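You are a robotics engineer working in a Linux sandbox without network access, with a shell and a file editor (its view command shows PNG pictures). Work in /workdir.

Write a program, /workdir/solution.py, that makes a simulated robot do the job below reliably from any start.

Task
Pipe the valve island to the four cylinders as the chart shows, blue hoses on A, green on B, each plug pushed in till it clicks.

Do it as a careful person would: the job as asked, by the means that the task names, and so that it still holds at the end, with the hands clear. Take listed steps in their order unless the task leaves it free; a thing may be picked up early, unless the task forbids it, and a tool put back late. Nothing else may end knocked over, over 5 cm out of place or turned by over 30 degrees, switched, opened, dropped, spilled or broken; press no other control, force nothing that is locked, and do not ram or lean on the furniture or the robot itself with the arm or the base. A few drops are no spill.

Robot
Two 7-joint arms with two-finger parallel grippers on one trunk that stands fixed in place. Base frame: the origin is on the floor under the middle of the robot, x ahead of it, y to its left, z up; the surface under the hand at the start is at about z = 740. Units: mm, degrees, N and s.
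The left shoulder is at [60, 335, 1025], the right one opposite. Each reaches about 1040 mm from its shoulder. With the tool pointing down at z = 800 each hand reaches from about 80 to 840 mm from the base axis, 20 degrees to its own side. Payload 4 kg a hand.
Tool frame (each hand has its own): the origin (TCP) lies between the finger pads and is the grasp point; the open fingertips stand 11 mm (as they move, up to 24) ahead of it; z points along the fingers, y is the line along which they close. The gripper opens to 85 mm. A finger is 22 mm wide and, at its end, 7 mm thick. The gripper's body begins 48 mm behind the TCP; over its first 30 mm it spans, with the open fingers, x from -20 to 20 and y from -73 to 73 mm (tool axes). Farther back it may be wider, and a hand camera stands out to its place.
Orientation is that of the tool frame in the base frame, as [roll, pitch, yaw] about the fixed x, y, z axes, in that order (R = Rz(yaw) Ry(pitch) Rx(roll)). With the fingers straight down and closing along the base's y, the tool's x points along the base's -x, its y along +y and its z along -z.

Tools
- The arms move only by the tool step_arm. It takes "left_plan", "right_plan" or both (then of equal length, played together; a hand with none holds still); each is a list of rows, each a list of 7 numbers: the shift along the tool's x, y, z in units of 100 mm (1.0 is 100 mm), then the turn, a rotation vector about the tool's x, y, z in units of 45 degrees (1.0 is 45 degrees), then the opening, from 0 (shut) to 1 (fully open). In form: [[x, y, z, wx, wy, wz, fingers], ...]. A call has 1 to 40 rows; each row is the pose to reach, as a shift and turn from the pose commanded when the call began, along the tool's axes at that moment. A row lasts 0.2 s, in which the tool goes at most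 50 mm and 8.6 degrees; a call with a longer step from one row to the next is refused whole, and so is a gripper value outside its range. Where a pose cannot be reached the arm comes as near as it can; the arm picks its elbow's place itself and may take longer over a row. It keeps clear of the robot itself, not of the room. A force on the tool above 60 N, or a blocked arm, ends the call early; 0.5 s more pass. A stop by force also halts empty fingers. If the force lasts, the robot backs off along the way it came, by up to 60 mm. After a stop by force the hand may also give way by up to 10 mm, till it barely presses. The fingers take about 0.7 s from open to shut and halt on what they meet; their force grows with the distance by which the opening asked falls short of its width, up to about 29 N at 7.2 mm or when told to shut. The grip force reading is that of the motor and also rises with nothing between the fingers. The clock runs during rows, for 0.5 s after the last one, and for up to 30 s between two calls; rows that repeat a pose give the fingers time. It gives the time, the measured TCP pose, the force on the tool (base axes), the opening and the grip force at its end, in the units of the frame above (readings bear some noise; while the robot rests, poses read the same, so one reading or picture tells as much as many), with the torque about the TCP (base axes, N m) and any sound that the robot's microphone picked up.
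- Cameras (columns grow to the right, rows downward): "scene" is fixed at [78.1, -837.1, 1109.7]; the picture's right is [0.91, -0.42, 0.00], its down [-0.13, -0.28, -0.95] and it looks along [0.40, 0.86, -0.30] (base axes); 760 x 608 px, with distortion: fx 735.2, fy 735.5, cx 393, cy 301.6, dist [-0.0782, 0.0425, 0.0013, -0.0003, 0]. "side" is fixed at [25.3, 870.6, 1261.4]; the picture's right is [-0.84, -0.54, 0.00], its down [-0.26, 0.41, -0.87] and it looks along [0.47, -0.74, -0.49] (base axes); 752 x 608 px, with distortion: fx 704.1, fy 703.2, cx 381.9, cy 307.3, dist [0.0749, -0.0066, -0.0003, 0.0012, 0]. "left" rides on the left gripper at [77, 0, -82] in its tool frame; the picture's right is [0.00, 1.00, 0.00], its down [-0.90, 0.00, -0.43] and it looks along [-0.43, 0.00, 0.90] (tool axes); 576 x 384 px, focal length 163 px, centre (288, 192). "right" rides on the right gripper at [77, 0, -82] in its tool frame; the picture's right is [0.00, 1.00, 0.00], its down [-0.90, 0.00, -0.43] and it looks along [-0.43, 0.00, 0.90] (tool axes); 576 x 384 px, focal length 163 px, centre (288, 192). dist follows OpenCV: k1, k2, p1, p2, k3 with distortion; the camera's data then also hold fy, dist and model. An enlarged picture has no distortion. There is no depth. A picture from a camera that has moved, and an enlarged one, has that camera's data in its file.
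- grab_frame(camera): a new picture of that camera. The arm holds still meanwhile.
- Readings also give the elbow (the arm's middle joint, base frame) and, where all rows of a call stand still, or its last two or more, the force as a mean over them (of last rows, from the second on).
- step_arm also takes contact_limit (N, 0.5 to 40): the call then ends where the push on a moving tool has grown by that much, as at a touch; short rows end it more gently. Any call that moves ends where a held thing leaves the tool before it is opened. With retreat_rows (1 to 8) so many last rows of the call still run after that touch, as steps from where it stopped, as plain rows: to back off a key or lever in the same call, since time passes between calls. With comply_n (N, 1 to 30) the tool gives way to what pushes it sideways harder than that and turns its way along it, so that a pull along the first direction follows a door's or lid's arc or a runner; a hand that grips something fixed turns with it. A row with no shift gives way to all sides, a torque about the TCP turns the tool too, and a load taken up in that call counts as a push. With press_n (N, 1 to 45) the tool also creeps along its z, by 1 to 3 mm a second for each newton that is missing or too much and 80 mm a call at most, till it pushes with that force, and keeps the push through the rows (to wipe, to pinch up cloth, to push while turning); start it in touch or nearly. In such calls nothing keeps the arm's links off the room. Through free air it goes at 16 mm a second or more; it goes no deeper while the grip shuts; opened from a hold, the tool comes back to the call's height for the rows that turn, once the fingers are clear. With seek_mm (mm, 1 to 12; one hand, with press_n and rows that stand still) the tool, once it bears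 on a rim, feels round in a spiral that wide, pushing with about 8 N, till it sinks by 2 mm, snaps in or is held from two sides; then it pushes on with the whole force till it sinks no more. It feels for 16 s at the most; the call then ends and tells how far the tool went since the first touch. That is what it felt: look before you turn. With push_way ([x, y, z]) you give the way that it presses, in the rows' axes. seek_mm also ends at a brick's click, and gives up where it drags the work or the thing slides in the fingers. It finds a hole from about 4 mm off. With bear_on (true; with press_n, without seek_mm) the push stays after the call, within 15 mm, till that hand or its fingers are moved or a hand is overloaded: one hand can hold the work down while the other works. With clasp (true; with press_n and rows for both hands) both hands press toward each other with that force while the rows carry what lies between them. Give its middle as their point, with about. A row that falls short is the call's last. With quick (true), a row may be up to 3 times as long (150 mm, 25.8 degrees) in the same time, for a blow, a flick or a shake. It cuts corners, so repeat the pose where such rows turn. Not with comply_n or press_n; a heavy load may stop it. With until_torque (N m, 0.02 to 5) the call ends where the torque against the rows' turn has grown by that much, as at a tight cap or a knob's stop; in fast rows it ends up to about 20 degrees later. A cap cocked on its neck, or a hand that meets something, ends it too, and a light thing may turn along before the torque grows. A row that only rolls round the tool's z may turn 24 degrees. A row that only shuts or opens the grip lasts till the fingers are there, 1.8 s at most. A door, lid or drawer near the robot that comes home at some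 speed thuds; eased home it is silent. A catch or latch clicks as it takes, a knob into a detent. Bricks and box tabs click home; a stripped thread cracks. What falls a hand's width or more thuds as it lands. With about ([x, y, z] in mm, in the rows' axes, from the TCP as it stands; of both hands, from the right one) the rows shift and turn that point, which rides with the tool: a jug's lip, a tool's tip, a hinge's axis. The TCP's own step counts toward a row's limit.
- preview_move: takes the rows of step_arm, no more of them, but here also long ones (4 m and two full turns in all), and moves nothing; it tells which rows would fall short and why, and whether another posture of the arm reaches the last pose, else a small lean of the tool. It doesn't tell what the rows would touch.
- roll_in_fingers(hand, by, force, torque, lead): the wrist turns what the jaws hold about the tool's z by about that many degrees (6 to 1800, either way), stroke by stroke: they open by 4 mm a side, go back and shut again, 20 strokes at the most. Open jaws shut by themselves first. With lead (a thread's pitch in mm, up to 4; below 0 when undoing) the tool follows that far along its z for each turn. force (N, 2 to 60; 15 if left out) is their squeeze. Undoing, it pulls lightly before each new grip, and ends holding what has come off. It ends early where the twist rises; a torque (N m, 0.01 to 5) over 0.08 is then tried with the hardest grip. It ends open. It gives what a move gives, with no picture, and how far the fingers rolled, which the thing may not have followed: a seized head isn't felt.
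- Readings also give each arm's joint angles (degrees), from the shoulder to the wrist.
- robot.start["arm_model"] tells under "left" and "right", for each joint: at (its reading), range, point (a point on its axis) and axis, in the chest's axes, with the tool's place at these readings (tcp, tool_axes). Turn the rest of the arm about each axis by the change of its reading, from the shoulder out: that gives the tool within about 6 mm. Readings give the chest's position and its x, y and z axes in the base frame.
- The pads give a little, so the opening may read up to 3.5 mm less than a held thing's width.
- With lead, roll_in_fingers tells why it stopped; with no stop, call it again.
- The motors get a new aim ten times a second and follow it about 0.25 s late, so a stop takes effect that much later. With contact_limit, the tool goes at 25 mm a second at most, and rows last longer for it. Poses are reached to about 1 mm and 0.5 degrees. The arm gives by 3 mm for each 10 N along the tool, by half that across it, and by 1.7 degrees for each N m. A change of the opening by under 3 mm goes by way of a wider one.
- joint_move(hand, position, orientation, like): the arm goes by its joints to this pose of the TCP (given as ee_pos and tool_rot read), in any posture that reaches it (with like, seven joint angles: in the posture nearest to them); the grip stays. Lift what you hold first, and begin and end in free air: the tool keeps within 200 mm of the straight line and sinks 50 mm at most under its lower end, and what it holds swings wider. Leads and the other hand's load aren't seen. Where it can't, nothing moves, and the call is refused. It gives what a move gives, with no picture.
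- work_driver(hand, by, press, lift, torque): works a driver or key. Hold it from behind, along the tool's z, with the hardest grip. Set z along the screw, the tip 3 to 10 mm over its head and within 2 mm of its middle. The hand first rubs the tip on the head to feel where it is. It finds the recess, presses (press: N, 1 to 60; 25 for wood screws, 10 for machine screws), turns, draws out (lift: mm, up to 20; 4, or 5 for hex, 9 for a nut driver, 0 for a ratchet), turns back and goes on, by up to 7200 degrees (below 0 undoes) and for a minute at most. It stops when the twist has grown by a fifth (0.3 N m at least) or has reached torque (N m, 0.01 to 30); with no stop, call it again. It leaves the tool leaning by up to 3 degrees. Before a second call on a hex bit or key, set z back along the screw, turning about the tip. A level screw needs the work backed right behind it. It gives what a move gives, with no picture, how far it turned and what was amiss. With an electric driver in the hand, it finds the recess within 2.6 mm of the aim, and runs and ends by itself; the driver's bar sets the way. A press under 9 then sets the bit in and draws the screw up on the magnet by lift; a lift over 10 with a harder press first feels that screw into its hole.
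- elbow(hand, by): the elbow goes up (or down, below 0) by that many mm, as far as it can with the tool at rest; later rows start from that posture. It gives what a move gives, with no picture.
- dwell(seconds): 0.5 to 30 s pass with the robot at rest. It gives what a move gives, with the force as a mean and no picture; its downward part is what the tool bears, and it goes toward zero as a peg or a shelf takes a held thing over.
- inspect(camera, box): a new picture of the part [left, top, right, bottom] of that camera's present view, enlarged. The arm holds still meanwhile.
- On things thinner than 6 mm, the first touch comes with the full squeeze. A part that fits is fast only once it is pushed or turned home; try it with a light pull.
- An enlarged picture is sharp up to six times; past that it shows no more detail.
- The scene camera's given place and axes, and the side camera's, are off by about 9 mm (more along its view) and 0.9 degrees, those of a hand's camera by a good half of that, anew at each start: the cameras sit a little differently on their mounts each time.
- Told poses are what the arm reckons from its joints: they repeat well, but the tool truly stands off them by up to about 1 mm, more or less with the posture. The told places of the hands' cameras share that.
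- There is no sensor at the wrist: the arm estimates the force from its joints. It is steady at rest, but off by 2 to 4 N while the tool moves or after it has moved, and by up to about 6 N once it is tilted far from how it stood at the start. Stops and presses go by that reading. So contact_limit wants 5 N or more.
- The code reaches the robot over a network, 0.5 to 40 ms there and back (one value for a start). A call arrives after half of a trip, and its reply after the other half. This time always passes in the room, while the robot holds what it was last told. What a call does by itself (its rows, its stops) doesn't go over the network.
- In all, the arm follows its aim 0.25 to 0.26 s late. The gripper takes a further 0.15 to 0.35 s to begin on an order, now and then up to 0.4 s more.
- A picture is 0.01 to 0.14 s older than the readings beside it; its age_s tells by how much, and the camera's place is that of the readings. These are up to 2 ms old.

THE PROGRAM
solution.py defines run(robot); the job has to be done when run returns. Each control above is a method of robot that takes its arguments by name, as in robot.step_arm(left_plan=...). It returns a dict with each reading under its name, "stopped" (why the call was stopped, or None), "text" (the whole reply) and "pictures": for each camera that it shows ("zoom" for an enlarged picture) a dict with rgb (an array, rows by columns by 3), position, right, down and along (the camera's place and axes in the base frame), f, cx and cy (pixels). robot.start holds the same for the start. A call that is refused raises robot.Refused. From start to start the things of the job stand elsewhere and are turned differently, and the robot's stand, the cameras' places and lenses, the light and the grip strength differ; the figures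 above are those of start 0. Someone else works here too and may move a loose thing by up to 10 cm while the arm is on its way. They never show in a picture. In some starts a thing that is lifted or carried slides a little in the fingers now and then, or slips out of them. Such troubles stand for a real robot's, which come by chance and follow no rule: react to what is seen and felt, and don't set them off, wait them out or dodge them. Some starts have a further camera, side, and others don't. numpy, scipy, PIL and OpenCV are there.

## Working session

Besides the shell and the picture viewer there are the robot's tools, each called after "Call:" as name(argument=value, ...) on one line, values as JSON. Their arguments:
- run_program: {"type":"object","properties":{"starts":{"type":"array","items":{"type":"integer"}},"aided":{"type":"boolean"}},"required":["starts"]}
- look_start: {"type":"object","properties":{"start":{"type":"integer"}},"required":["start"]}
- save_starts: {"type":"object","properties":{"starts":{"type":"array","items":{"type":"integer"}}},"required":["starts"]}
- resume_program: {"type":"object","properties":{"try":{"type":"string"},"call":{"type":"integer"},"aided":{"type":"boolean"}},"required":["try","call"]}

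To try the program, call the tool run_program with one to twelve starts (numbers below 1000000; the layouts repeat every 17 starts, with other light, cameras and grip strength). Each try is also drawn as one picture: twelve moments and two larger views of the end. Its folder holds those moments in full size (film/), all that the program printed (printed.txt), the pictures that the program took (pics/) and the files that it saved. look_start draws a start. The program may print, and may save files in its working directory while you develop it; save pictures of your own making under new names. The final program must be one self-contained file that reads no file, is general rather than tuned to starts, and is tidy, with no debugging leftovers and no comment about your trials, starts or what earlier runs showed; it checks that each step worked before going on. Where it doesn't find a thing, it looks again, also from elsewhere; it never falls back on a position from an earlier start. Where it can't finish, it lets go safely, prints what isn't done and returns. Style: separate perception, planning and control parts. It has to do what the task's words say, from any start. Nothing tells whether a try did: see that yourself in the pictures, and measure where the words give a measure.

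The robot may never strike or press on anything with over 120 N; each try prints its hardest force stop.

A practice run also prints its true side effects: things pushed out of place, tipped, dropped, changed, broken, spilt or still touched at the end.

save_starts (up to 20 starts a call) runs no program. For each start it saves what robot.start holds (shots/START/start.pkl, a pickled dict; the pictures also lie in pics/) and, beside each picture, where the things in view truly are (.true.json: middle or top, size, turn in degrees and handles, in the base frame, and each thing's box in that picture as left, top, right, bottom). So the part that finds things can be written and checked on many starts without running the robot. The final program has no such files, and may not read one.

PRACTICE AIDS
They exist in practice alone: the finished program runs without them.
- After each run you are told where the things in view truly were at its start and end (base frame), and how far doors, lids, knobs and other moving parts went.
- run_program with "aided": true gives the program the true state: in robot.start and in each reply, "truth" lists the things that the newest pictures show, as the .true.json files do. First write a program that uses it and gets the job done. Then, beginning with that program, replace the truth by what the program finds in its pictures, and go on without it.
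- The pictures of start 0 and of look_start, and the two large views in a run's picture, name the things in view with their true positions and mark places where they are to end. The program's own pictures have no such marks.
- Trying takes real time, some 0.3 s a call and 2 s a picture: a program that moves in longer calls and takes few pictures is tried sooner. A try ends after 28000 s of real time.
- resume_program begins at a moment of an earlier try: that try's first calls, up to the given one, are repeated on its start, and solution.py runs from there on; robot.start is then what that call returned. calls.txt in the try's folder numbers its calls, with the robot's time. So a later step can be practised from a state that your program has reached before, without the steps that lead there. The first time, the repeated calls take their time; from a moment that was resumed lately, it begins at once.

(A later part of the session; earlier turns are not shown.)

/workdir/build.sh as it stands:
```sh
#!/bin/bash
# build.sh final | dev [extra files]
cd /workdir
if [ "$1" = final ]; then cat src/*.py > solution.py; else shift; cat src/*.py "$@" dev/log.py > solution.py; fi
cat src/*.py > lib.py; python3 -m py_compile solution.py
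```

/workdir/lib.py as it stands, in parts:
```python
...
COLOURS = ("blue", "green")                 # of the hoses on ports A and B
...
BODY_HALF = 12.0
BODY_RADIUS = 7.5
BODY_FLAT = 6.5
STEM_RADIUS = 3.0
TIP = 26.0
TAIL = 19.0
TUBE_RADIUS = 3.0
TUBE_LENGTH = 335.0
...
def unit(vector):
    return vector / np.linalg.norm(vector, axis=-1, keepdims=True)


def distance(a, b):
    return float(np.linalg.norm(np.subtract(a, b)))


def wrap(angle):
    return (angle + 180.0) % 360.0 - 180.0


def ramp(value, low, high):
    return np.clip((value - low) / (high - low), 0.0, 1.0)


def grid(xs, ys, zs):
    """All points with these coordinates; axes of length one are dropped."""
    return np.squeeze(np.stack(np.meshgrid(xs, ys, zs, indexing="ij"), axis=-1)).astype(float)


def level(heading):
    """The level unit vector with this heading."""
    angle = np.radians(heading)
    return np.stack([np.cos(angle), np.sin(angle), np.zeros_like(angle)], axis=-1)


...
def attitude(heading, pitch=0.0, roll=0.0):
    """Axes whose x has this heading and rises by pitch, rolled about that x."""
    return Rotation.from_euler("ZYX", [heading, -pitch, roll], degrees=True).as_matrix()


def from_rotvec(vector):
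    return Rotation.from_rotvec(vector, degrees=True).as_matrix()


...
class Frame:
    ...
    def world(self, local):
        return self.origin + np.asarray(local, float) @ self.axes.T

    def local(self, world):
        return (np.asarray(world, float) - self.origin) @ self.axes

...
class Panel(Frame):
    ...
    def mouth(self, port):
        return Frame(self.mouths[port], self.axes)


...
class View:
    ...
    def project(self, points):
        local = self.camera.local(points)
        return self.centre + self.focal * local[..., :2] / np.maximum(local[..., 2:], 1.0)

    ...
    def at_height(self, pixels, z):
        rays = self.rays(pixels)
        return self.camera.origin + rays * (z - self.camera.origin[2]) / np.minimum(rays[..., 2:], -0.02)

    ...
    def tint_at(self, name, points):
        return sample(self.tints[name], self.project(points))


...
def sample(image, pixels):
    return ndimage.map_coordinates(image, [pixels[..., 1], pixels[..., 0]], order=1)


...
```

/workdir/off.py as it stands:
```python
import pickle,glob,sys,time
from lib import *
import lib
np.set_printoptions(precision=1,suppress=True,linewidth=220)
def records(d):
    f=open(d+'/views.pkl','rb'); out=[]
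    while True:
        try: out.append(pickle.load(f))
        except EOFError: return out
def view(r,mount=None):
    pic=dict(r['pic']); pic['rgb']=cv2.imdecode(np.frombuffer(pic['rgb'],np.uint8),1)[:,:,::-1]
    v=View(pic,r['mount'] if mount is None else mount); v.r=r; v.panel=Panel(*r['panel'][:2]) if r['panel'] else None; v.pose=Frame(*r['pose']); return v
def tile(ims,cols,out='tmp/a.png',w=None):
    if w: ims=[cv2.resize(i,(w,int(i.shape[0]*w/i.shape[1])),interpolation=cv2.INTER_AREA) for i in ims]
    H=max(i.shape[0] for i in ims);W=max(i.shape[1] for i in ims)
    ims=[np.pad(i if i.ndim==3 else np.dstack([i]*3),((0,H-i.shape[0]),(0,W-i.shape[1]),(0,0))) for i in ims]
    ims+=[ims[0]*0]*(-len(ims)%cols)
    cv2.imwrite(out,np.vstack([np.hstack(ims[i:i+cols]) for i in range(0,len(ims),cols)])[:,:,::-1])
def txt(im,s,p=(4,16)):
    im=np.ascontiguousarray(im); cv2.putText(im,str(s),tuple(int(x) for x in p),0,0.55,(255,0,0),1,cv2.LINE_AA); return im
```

View /workdir/tmp/a.png

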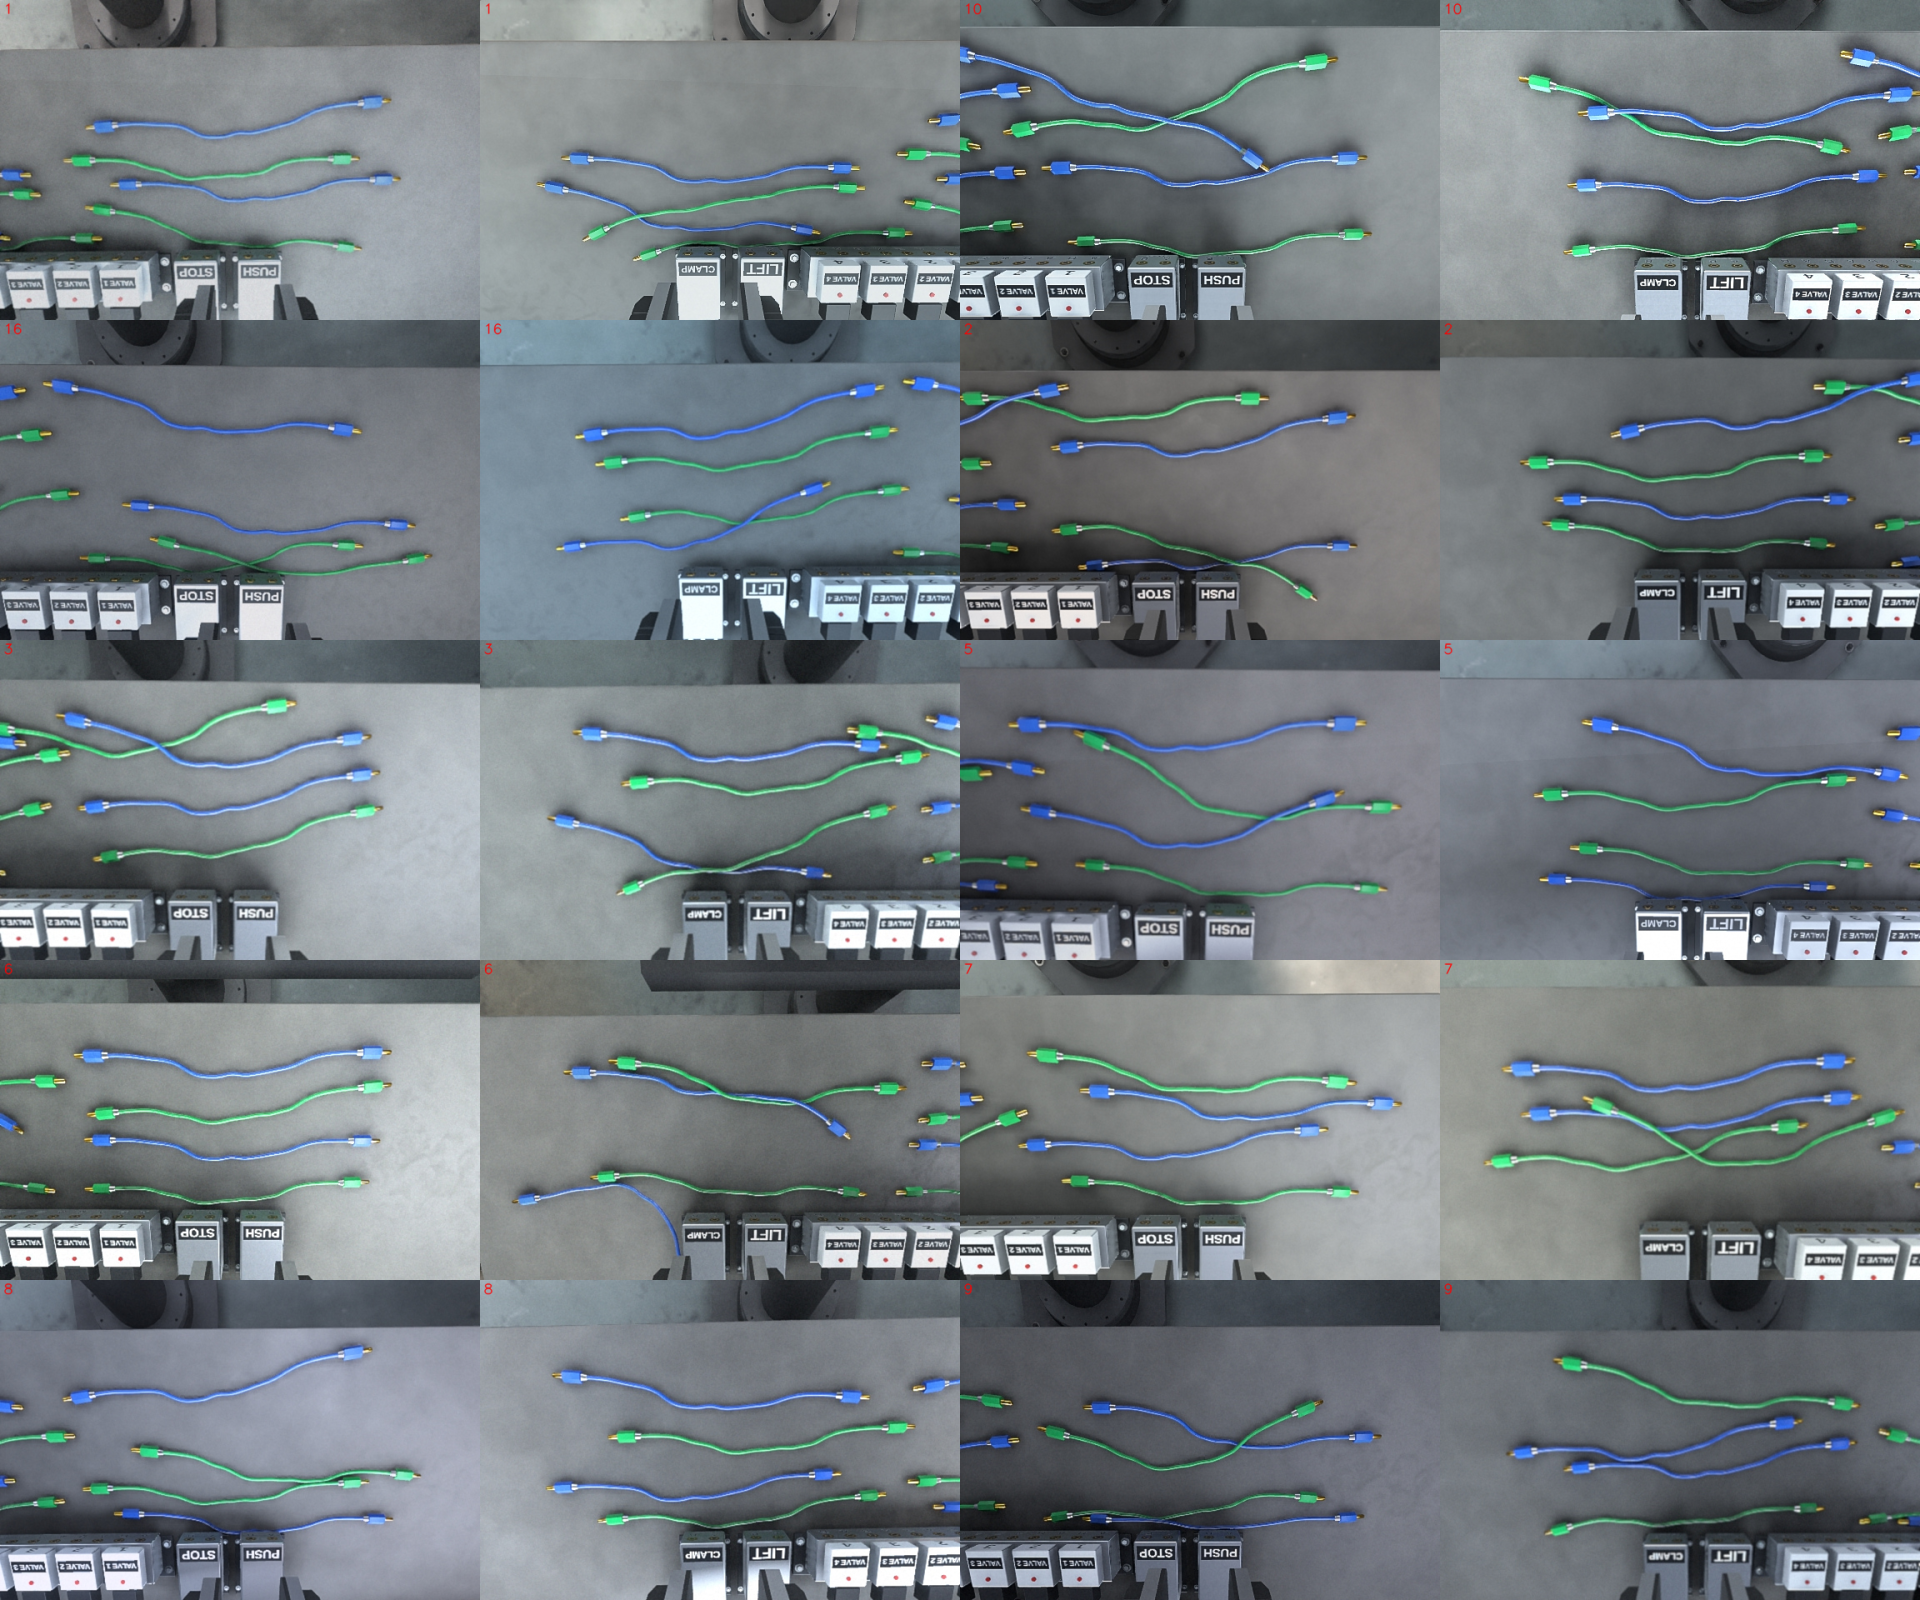

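```bash
cd /workdir
cat > src/d_hose.py <<'E'
# ---- Plugs ---------------------------------------------------------------------

@dataclass(eq=False)
class Plug(Frame):
    colour: str
    tube: np.ndarray = None                 # the hose's middle line, from this plug on
    mate: "Plug" = None                     # the loose plug on the hose's other end


def presence(view, name, points):
    """From 0 to 1: does the picture show this colour at these points?"""
    return ramp(view.tint_at(name, points), 0.1, 0.26)


def plug_likeness(view, colour, middles, headings):
    """How well level plugs with these middles and headings match the picture."""
    ahead, aside = level(headings)[:, None], level(headings + 90.0)[:, None]

    def seen(name, xs, ys):
        spots = grid(xs, ys, 0).reshape(-1, 3)
        return presence(view, name, middles[:, None] + spots[:, :1] * ahead + spots[:, 1:2] * aside).mean(axis=1)

    body = seen(colour, np.linspace(-10, 10, 5), [-5, 0, 5])
    stem = seen("brass", [16, 19, 22, 24], 0)
    beside = 2 * seen(colour, [-10, 0, 10], [-10, 10]) + seen(colour, [-15.5, 15.5], [-6, 0, 6])
    return body * (0.55 + 0.45 * stem) - 0.1 * beside, body, stem


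def find_plugs(view, z):
    """The plugs in a view, taken to lie level at this height."""
    scale = view.focal / (view.camera.origin[2] - z)
    mask = cv2.dilate((view.tints["brass"] > 0.15).astype(np.uint8), np.ones((2, 2)))
    _, _, stats, centres = cv2.connectedComponentsWithStats(mask)
    stems = view.at_height(centres[1:][stats[1:, 4] > 12.0 * scale ** 2], z)
    found = []
    for stem, colour in itertools.product(stems[:80], COLOURS):
        tries = grid(np.arange(0, 360, 10), [16, 19, 22], [-1.5, 1.5]).reshape(-1, 3)
        for _ in range(2):
            headings = tries[:, 0]
            middles = stem - tries[:, 1:2] * level(headings) + tries[:, 2:] * level(headings + 90.0)
            scores, bodies, tips = plug_likeness(view, colour, middles, headings)
            best = np.argmax(scores)
            if bodies[best] < 0.45:
                break
            tries = tries[best] + grid(np.arange(-12, 13, 3), np.arange(-4, 5), np.arange(-3, 4)).reshape(-1, 3)
        if scores[best] > 0.56 and bodies[best] > 0.66 and tips[best] > 0.3:
            top = scores > scores[best] - 0.015
            found.append((scores[best], Plug(middles[top].mean(axis=0), attitude(headings[top].mean()), colour)))
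    plugs = []
    for _, plug in sorted(found, key=lambda item: -item[0]):
        if all(distance(plug.origin, other.origin) > 10.0 and
               distance(plug.world([19, 0, 0]), other.world([19, 0, 0])) > 6.0 for other in plugs):
            plugs.append(plug)
    return plugs


def lathe(stations, corners):
    angles = np.arange(corners) * 2.0 * np.pi / corners
    return np.array([[x, r * np.cos(a), r * np.sin(a)] for x, r in stations for a in angles])


BODY_SHAPE = lathe([(-BODY_HALF, 6.7), (-11.2, BODY_RADIUS), (11.2, BODY_RADIUS), (BODY_HALF, 6.7)], 6)
STEM_SHAPE = lathe([(BODY_HALF, STEM_RADIUS), (TIP - 1.5, STEM_RADIUS), (TIP, 2.0)], 16)
TAIL_SHAPE = lathe([(-BODY_HALF, 4.7), (-TAIL, 3.7), (-TAIL - 8.0, TUBE_RADIUS)], 8)


def outline(view, plug, shape, hiders):
    """Points (in the plug's frame) on a shape's silhouette, and their normals in the picture."""
    pixels = view.project(plug.world(shape)).astype(np.float32)
    hull = cv2.convexHull(pixels, returnPoints=False).ravel()
    loop = np.append(hull, hull[0])
    sides = np.diff(pixels[loop], axis=0)
    run = np.r_[0.0, np.cumsum(np.linalg.norm(sides, axis=1))]
    stops = (np.arange(60) + 0.5) / 60 * run[-1]
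    points = np.column_stack([np.interp(stops, run, shape[loop, axis]) for axis in range(3)])
    normals = unit(sides[np.searchsorted(run, stops) - 1][:, ::-1] * [1.0, -1.0])
    spots = view.project(plug.world(points))
    normals *= np.sign(np.sum(normals * (spots - pixels.mean(axis=0)), axis=1, keepdims=True))
    hulls = [cv2.convexHull(view.project(plug.world(hider)).astype(np.float32)) for hider in hiders]
    free = [all(cv2.pointPolygonTest(other, spot.tolist(), True) < -1.5 for other in hulls) for spot in spots]
    return points[free], normals[free]


def find_edges(view, plug, reach):
    """Where the picture shows the plug's outline, within reach mm of where it should.

    Gives the points on the plug, their pixels, their normals in mm to a pixel, and
    the shares of the body's and the stem's outline that were found.
    """
    scale = view.focal / view.camera.local(plug.origin)[2]
    band = max(int(0.9 * scale), 2)
    steps = np.arange(-int(reach * scale) - band - 2, int(reach * scale) + band + 3)
    parts, shares = [], []
    for name, shape, hiders in ((plug.colour, BODY_SHAPE, (STEM_SHAPE, TAIL_SHAPE)),
                                ("brass", STEM_SHAPE, (BODY_SHAPE,))):
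        points, normals = outline(view, plug, shape, hiders)
        spots = view.project(plug.world(points))
        tint = sample(view.tints[name], spots[:, None] + steps[:, None] * normals[:, None])
        inside = 0.75 * ramp(tint, 0.06, 0.28) + 0.5 * tint
        drop = ndimage.correlate1d(inside, np.r_[np.ones(band), 0, -np.ones(band)] / band, axis=1)
        drop *= np.where(np.abs(steps) <= reach * scale, 1.0 - 0.3 * np.abs(steps) / (reach * scale), 0.0)
        rough = steps[np.argmax(drop, axis=1)]
        slope = np.maximum(-np.gradient(tint, axis=1), 0.0) ** 2 * (np.abs(steps - rough[:, None]) <= 3)
        shifts = slope @ steps / (slope.sum(axis=1) + 1e-9)
        good = drop.max(axis=1) > 0.3
        parts.append((points[good], (spots + shifts[:, None] * normals)[good], normals[good] / scale))
        shares.append(good.sum() / max(len(good), 8))
    return (*map(np.concatenate, zip(*parts)), shares)


def fit_plug(views, guess, leeway, start=None):
    """Fit a plug's pose to its outline in the views.

    The leeway tells how far it may be from the guess, along and about its own axes.
    Gives the plug and the share of its outline that the worst view confirms.
    """
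    def posed(x):
        return replace(guess, origin=guess.world(x[:3]), axes=guess.axes @ from_rotvec(x[3:]))

    def residuals(x, edges):
        plug = posed(x)
        misses = [np.sum((view.project(plug.world(points)) - pixels) * normals, axis=1)
                  for view, (points, pixels, normals, _) in zip(views, edges)]
        misses = np.concatenate(misses) / 0.35
        return np.r_[0.6 * np.sign(misses) * np.sqrt(np.log1p(misses ** 2)), x / leeway]

    x = np.zeros(6) if start is None else np.array(start, float)
    for reach in (3.5, 2.0, 1.0):
        edges = [find_edges(view, posed(x), reach) for view in views]
        x = least_squares(residuals, x, args=(edges,), method="lm", xtol=1e-3, ftol=1e-4).x
    return posed(x), min(float(np.mean(find_edges(view, posed(x), 0.45)[3])) for view in views)


# ---- Tubes ---------------------------------------------------------------------

def trace_tube(view, plug, others, table_z):
    """Follow a hose from a plug's tail by a beam search over smooth lines.

    Gives the line that fits best, as far as it shows, and for each of the other
    plugs that a line of the hose's length reaches, that line's cost and the line.
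    """
    stride, turns = 7.0, np.arange(-20.0, 21.0, 4.0)
    points, headings = plug.world([[-TAIL, 0, 0]] * 3), plug.heading + np.array([174.0, 180.0, 186.0])
    lines, costs = points[:, None], np.zeros(3)
    floor, links, free_line = table_z + TUBE_RADIUS + 1.0, {}, None
    for length in np.arange(stride, TUBE_LENGTH + 40.0, stride):
        parents = np.repeat(np.arange(len(costs)), len(turns))
        turn = np.tile(turns, len(costs))
        headings = headings[parents] + turn
        points = points[parents] + stride * level(headings)
        points[:, 2] = floor + (plug.origin[2] - floor) * (1.0 - ramp(length, 30.0, 190.0))
        spots = points[:, None] + np.array([-1.5, 0.0, 1.5])[:, None] * level(headings + 90.0)[:, None]
        seen = {colour: presence(view, colour, spots).mean(axis=1) for colour in COLOURS}
        gap = 1.0 - np.maximum(seen[plug.colour], 0.65 * np.minimum(sum(seen.values()), 1.0))
        costs = costs[parents] + 2.0 * gap + (turn / 16.0) ** 2
        order = np.argsort(costs)
        cells = np.floor(np.column_stack([points[:, :2] / 2.0, headings % 360 / 8.0])) @ [1e6, 1e2, 1.0]
        keep = order[np.sort(np.unique(cells[order], return_index=True)[1])][:500]
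        points, headings, costs = points[keep], headings[keep], costs[keep]
        lines = np.concatenate([lines[parents[keep]], points[:, None]], axis=1)
        if length < TUBE_LENGTH:
            free_line = lines[0]
        for other in others if length > TUBE_LENGTH - 50.0 else ():
            total = (costs + (np.linalg.norm((points - other.world([-TAIL, 0, 0]))[:, :2], axis=1) / 4.0) ** 2
                     + (wrap(headings - other.heading) / 20.0) ** 2 + ((length - TUBE_LENGTH) / 12.0) ** 2)
            if total.min() < links.get(other, (60.0,))[0]:
                links[other] = (float(total.min()), lines[np.argmin(total)])
    lost = np.flatnonzero(ndimage.uniform_filter1d(presence(view, plug.colour, free_line), 7) < 0.2)
    return free_line[:max(lost[0] - 2, 2)] if len(lost) else free_line, links


def pair_up(plugs, links):
    """The cheapest way to pair plugs by their traced links: its cost and the pairs."""
    if not plugs:
        return 0.0, []
    first, rest = plugs[0], plugs[1:]
    cost, pairs = pair_up(rest, links)
    best = (cost + 20.0, pairs)
    for other in rest:
        if other in links[first]:
            cost, pairs = pair_up([plug for plug in rest if plug is not other], links)
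            if cost + links[first][other][0] < best[0]:
                best = (cost + links[first][other][0], pairs + [(first, other)])
    return best


class Scene:
    """The loose plugs in a view from above, with their hoses traced."""

    def __init__(self, view, panel, seated):
        self.view, self.panel = view, panel
        table_z = panel.origin[2]
        fixed = [view.at_height(view.project(seated_plug(panel, port).origin), table_z + BODY_FLAT)
                 for port in seated]
        self.plugs = [plug for plug in find_plugs(view, table_z + BODY_FLAT)
                      if not any(distance(plug.origin, spot) < 12.0 and abs(wrap(plug.heading - panel.heading)) < 50.0
                                 for spot in fixed)]
        self.links = {}
        for plug in self.plugs:
            others = [other for other in self.coloured(plug.colour) if other is not plug]
            plug.tube, self.links[plug] = trace_tube(view, plug, others, table_z)
        for colour in COLOURS:
            for one, other in pair_up(self.coloured(colour), self.links)[1]:
                one.mate, other.mate = other, one
                one.tube = self.links[one][other][1]
                other.tube = one.tube[::-1]

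    def coloured(self, colour):
        return [plug for plug in self.plugs if plug.colour == colour]

    def free_ends(self, port, before):
        """(cost, plug) for the plugs that may end the hose in this port, likeliest first.

        A plug that lies as it did before the hose was moved is hardly its end.
        """
        start = seated_plug(self.panel, port)
        plugs = self.coloured(start.colour)
        _, links = trace_tube(self.view, start, plugs, self.panel.origin[2])
        ranked = []
        for plug, (cost, line) in links.items():
            cost += pair_up([other for other in plugs if other is not plug], self.links)[0]
            cost -= pair_up(plugs, self.links)[0]
            if any(distance(plug.origin, old.origin) < 3.0 and abs(wrap(plug.heading - old.heading)) < 7.0
                   for old in before.coloured(plug.colour)):
                cost += 8.0
            ranked.append((cost, replace(plug, tube=line[::-1], mate=None)))
        return sorted(ranked, key=lambda item: item[0])


def seated_plug(panel, port):
    return Plug(panel.mouth(port).world([-BODY_HALF, 0, 0]), panel.axes, COLOURS[port % 2])


E
./build.sh dev; cat >> off.py <<'E'
def draw_scene(v,sc,k=1):
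    im=cv2.resize(v.rgb,None,fx=k,fy=k); P=lambda x:np.round((v.project(x)+.5)*k-.5).astype(np.int32)
    for i,p in enumerate(sc.plugs):
        cv2.polylines(im,[P(p.world([[-12,8,0],[12,8,0],[26,0,0],[12,-8,0],[-12,-8,0]]))],True,(255,0,0),1)
        if p.tube is not None: cv2.polylines(im,[P(p.tube)],False,[(255,255,0),(255,0,255),(255,255,255),(0,0,0),(255,128,0)][i%5] if p.mate else (255,0,0),1)
    return im
def draw_fit(v,p,half=30,size=240):
    im=v.rgb.copy()
    for sh,h in ((lib.BODY_SHAPE,(lib.STEM_SHAPE,lib.TAIL_SHAPE)),(lib.STEM_SHAPE,(lib.BODY_SHAPE,))):
        for q in v.project(p.world(outline(v,p,sh,h)[0])): cv2.circle(im,tuple(int(round(x)) for x in q),0 if v.focal/v.camera.local(p.origin)[2]<6 else 1,(255,0,0),-1)
    c=v.project(p.world([5,0,0])); r=int(half*v.focal/v.camera.local(p.origin)[2])
    return cv2.resize(cv2.getRectSubPix(im,(2*r,2*r),tuple(float(x) for x in np.clip(c,0,[575,383]))),(size,size),interpolation=cv2.INTER_AREA)
E
cat > t4.py <<'E'
from off import *
ims=[];E=[]
for d in sorted(glob.glob('runs/007*')):
    R=records(d)
    if len(R)<10: continue
    for k in (-15,-5):
        v=view(R[k]); t=time.time(); sc=Scene(v,v.panel,[])
        prs=[(p,p.mate) for p in sc.plugs if p.mate and p.mate in sc.links[p] and p.origin[1]<p.mate.origin[1]]
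        alt=[round(c[0]) for p in sc.plugs for o,c in sc.links[p].items() if o is not p.mate and c[0]<25]
        out=[]
        for j in (1,3):
            a,b=view(R[k+j]),view(R[k+j+1]); c=R[k+j]['point']
            ps=find_plugs(a,746.5)
            p=min(ps,key=lambda p:distance(p.origin,c)) if ps else None
            if p is None or distance(p.origin,c)>10: out.append('MISS'); ims.append(cv2.resize(a.rgb[72:312,168:408],(200,200))); continue
            f,q=fit_plug([a,b],p,np.array([4,4,4,8,8,8.])); out.append((f.world([3.5,0,0])-c).round(1).tolist()+[round(np.degrees(np.arcsin(f.axes[2,0]))),round(q,2)])
            if q<0.8: ims+=[draw_fit(a,f,size=200),draw_fit(b,f,size=200)]
        print(d[14:],len(sc.plugs),[(round(sc.links[a][b][0]),round(7*(len(a.tube)-1)+distance(a.tube[-1,:2],b.origin[:2])+distance(a.tube[0,:2],a.origin[:2])-38)) for a,b in prs],alt,out)
if ims: tile(ims,8)
E
time python3 t4.py
```

```text
1 11 [(3, 337), (3, 338), (3, 337), (3, 339)] [] [[-0.3, 1.4, 1.0, 1, 1.0], [0.3, 0.4, 0.8, -5, 0.98]]
1 12 [(8, 336), (2, 335), (4, 337), (3, 337)] [] [[-0.4, 0.2, 0.8, -3, 1.0], [0.9, 0.1, -0.3, -1, 0.95]]
10 10 [(5, 338), (5, 338), (3, 338)] [] [[1.8, 0.1, 0.1, -2, 1.0], [1.1, 0.8, 1.8, -4, 0.99]]
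10 10 [(4, 337), (4, 338), (3, 337), (4, 340)] [] [[-1.7, -1.0, -1.1, -1, 0.88], [-1.1, -0.5, 0.6, -1, 1.0]]
16 11 [(2, 337), (1, 335), (8, 337), (2, 338)] [] [[0.9, -0.5, 1.0, -3, 1.0], [1.1, -0.8, 0.9, -4, 1.0]]
16 10 [(2, 337), (4, 337), (2, 338), (2, 337)] [] [[0.1, -0.7, 0.7, 3, 1.0], [0.4, -0.7, -0.2, 0, 1.0]]
2 12 [(2, 336), (3, 337), (7, 339), (4, 336)] [] [[-0.6, -1.1, 0.8, -3, 0.99], [0.1, -0.3, 1.5, -5, 0.96]]
2 11 [(2, 338), (4, 338), (2, 337)] [] [[-0.8, -2.0, 3.0, 3, 1.0], [0.0, -1.0, 0.8, -1, 0.8]]
3 10 [(3, 337), (3, 337), (3, 338)] [] [[0.8, 0.9, 0.8, -4, 0.98], [1.5, 1.5, 0.9, -2, 0.89]]
3 12 [(2, 337), (4, 339), (4, 337), (10, 338)] [] [[-0.2, 0.2, 0.6, 0, 1.0], [0.0, 0.7, 2.7, -5, 0.98]]
5 12 [(4, 337), (3, 338), (2, 337), (2, 337)] [] [[-2.1, 0.2, 1.6, -3, 1.0], [-2.3, 0.0, 1.1, -1, 1.0]]
5 10 [(2, 336), (2, 337), (3, 337), (4, 337)] [] [[-0.5, -0.5, 0.9, 2, 1.0], [-1.0, -0.5, 1.0, -4, 1.0]]
6 11 [(5, 338), (4, 338), (3, 337), (4, 338)] [] [[1.3, -0.2, -0.1, -1, 1.0], [1.0, -0.0, -0.1, -5, 1.0]]
6 11 [(4, 338), (4, 338), (5, 338)] [] [[-0.8, -0.0, 0.0, 2, 1.0], [-0.9, 0.8, 1.4, -7, 0.99]]
7 10 [(3, 338), (2, 338), (3, 339), (3, 338)] [] [[1.2, -0.9, 0.8, -4, 1.0], [1.2, -1.2, 1.8, -4, 1.0]]
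7 9 [(2, 338), (2, 337), (2, 338), (5, 338)] [16, 15] [[-0.1, -1.9, 3.4, 3, 0.75], [0.4, -0.8, 0.7, -1, 0.82]]
8 11 [(2, 336), (3, 338), (3, 339), (5, 340)] [] [[-0.8, -1.9, 0.7, -5, 0.95], [-0.2, -2.0, 1.1, -4, 1.0]]
8 11 [(3, 340), (5, 338), (3, 340), (4, 343)] [] [[-1.6, -2.5, 2.4, 1, 0.78], [-0.9, -2.9, 2.2, 1, 0.81]]
9 11 [(2, 337), (8, 339), (2, 337), (3, 337)] [] [[-2.4, -1.7, 2.6, -7, 0.9], [-2.2, -1.5, 1.1, -3, 1.0]]
9 11 [(3, 335), (8, 338), (2, 337), (2, 339)] [] [[-0.6, -1.5, 3.0, -3, 1.0], [-0.7, -1.0, 0.3, -1, 0.92]]
real	1m18.942s
user	1m17.907s
sys	0m0.406s
```

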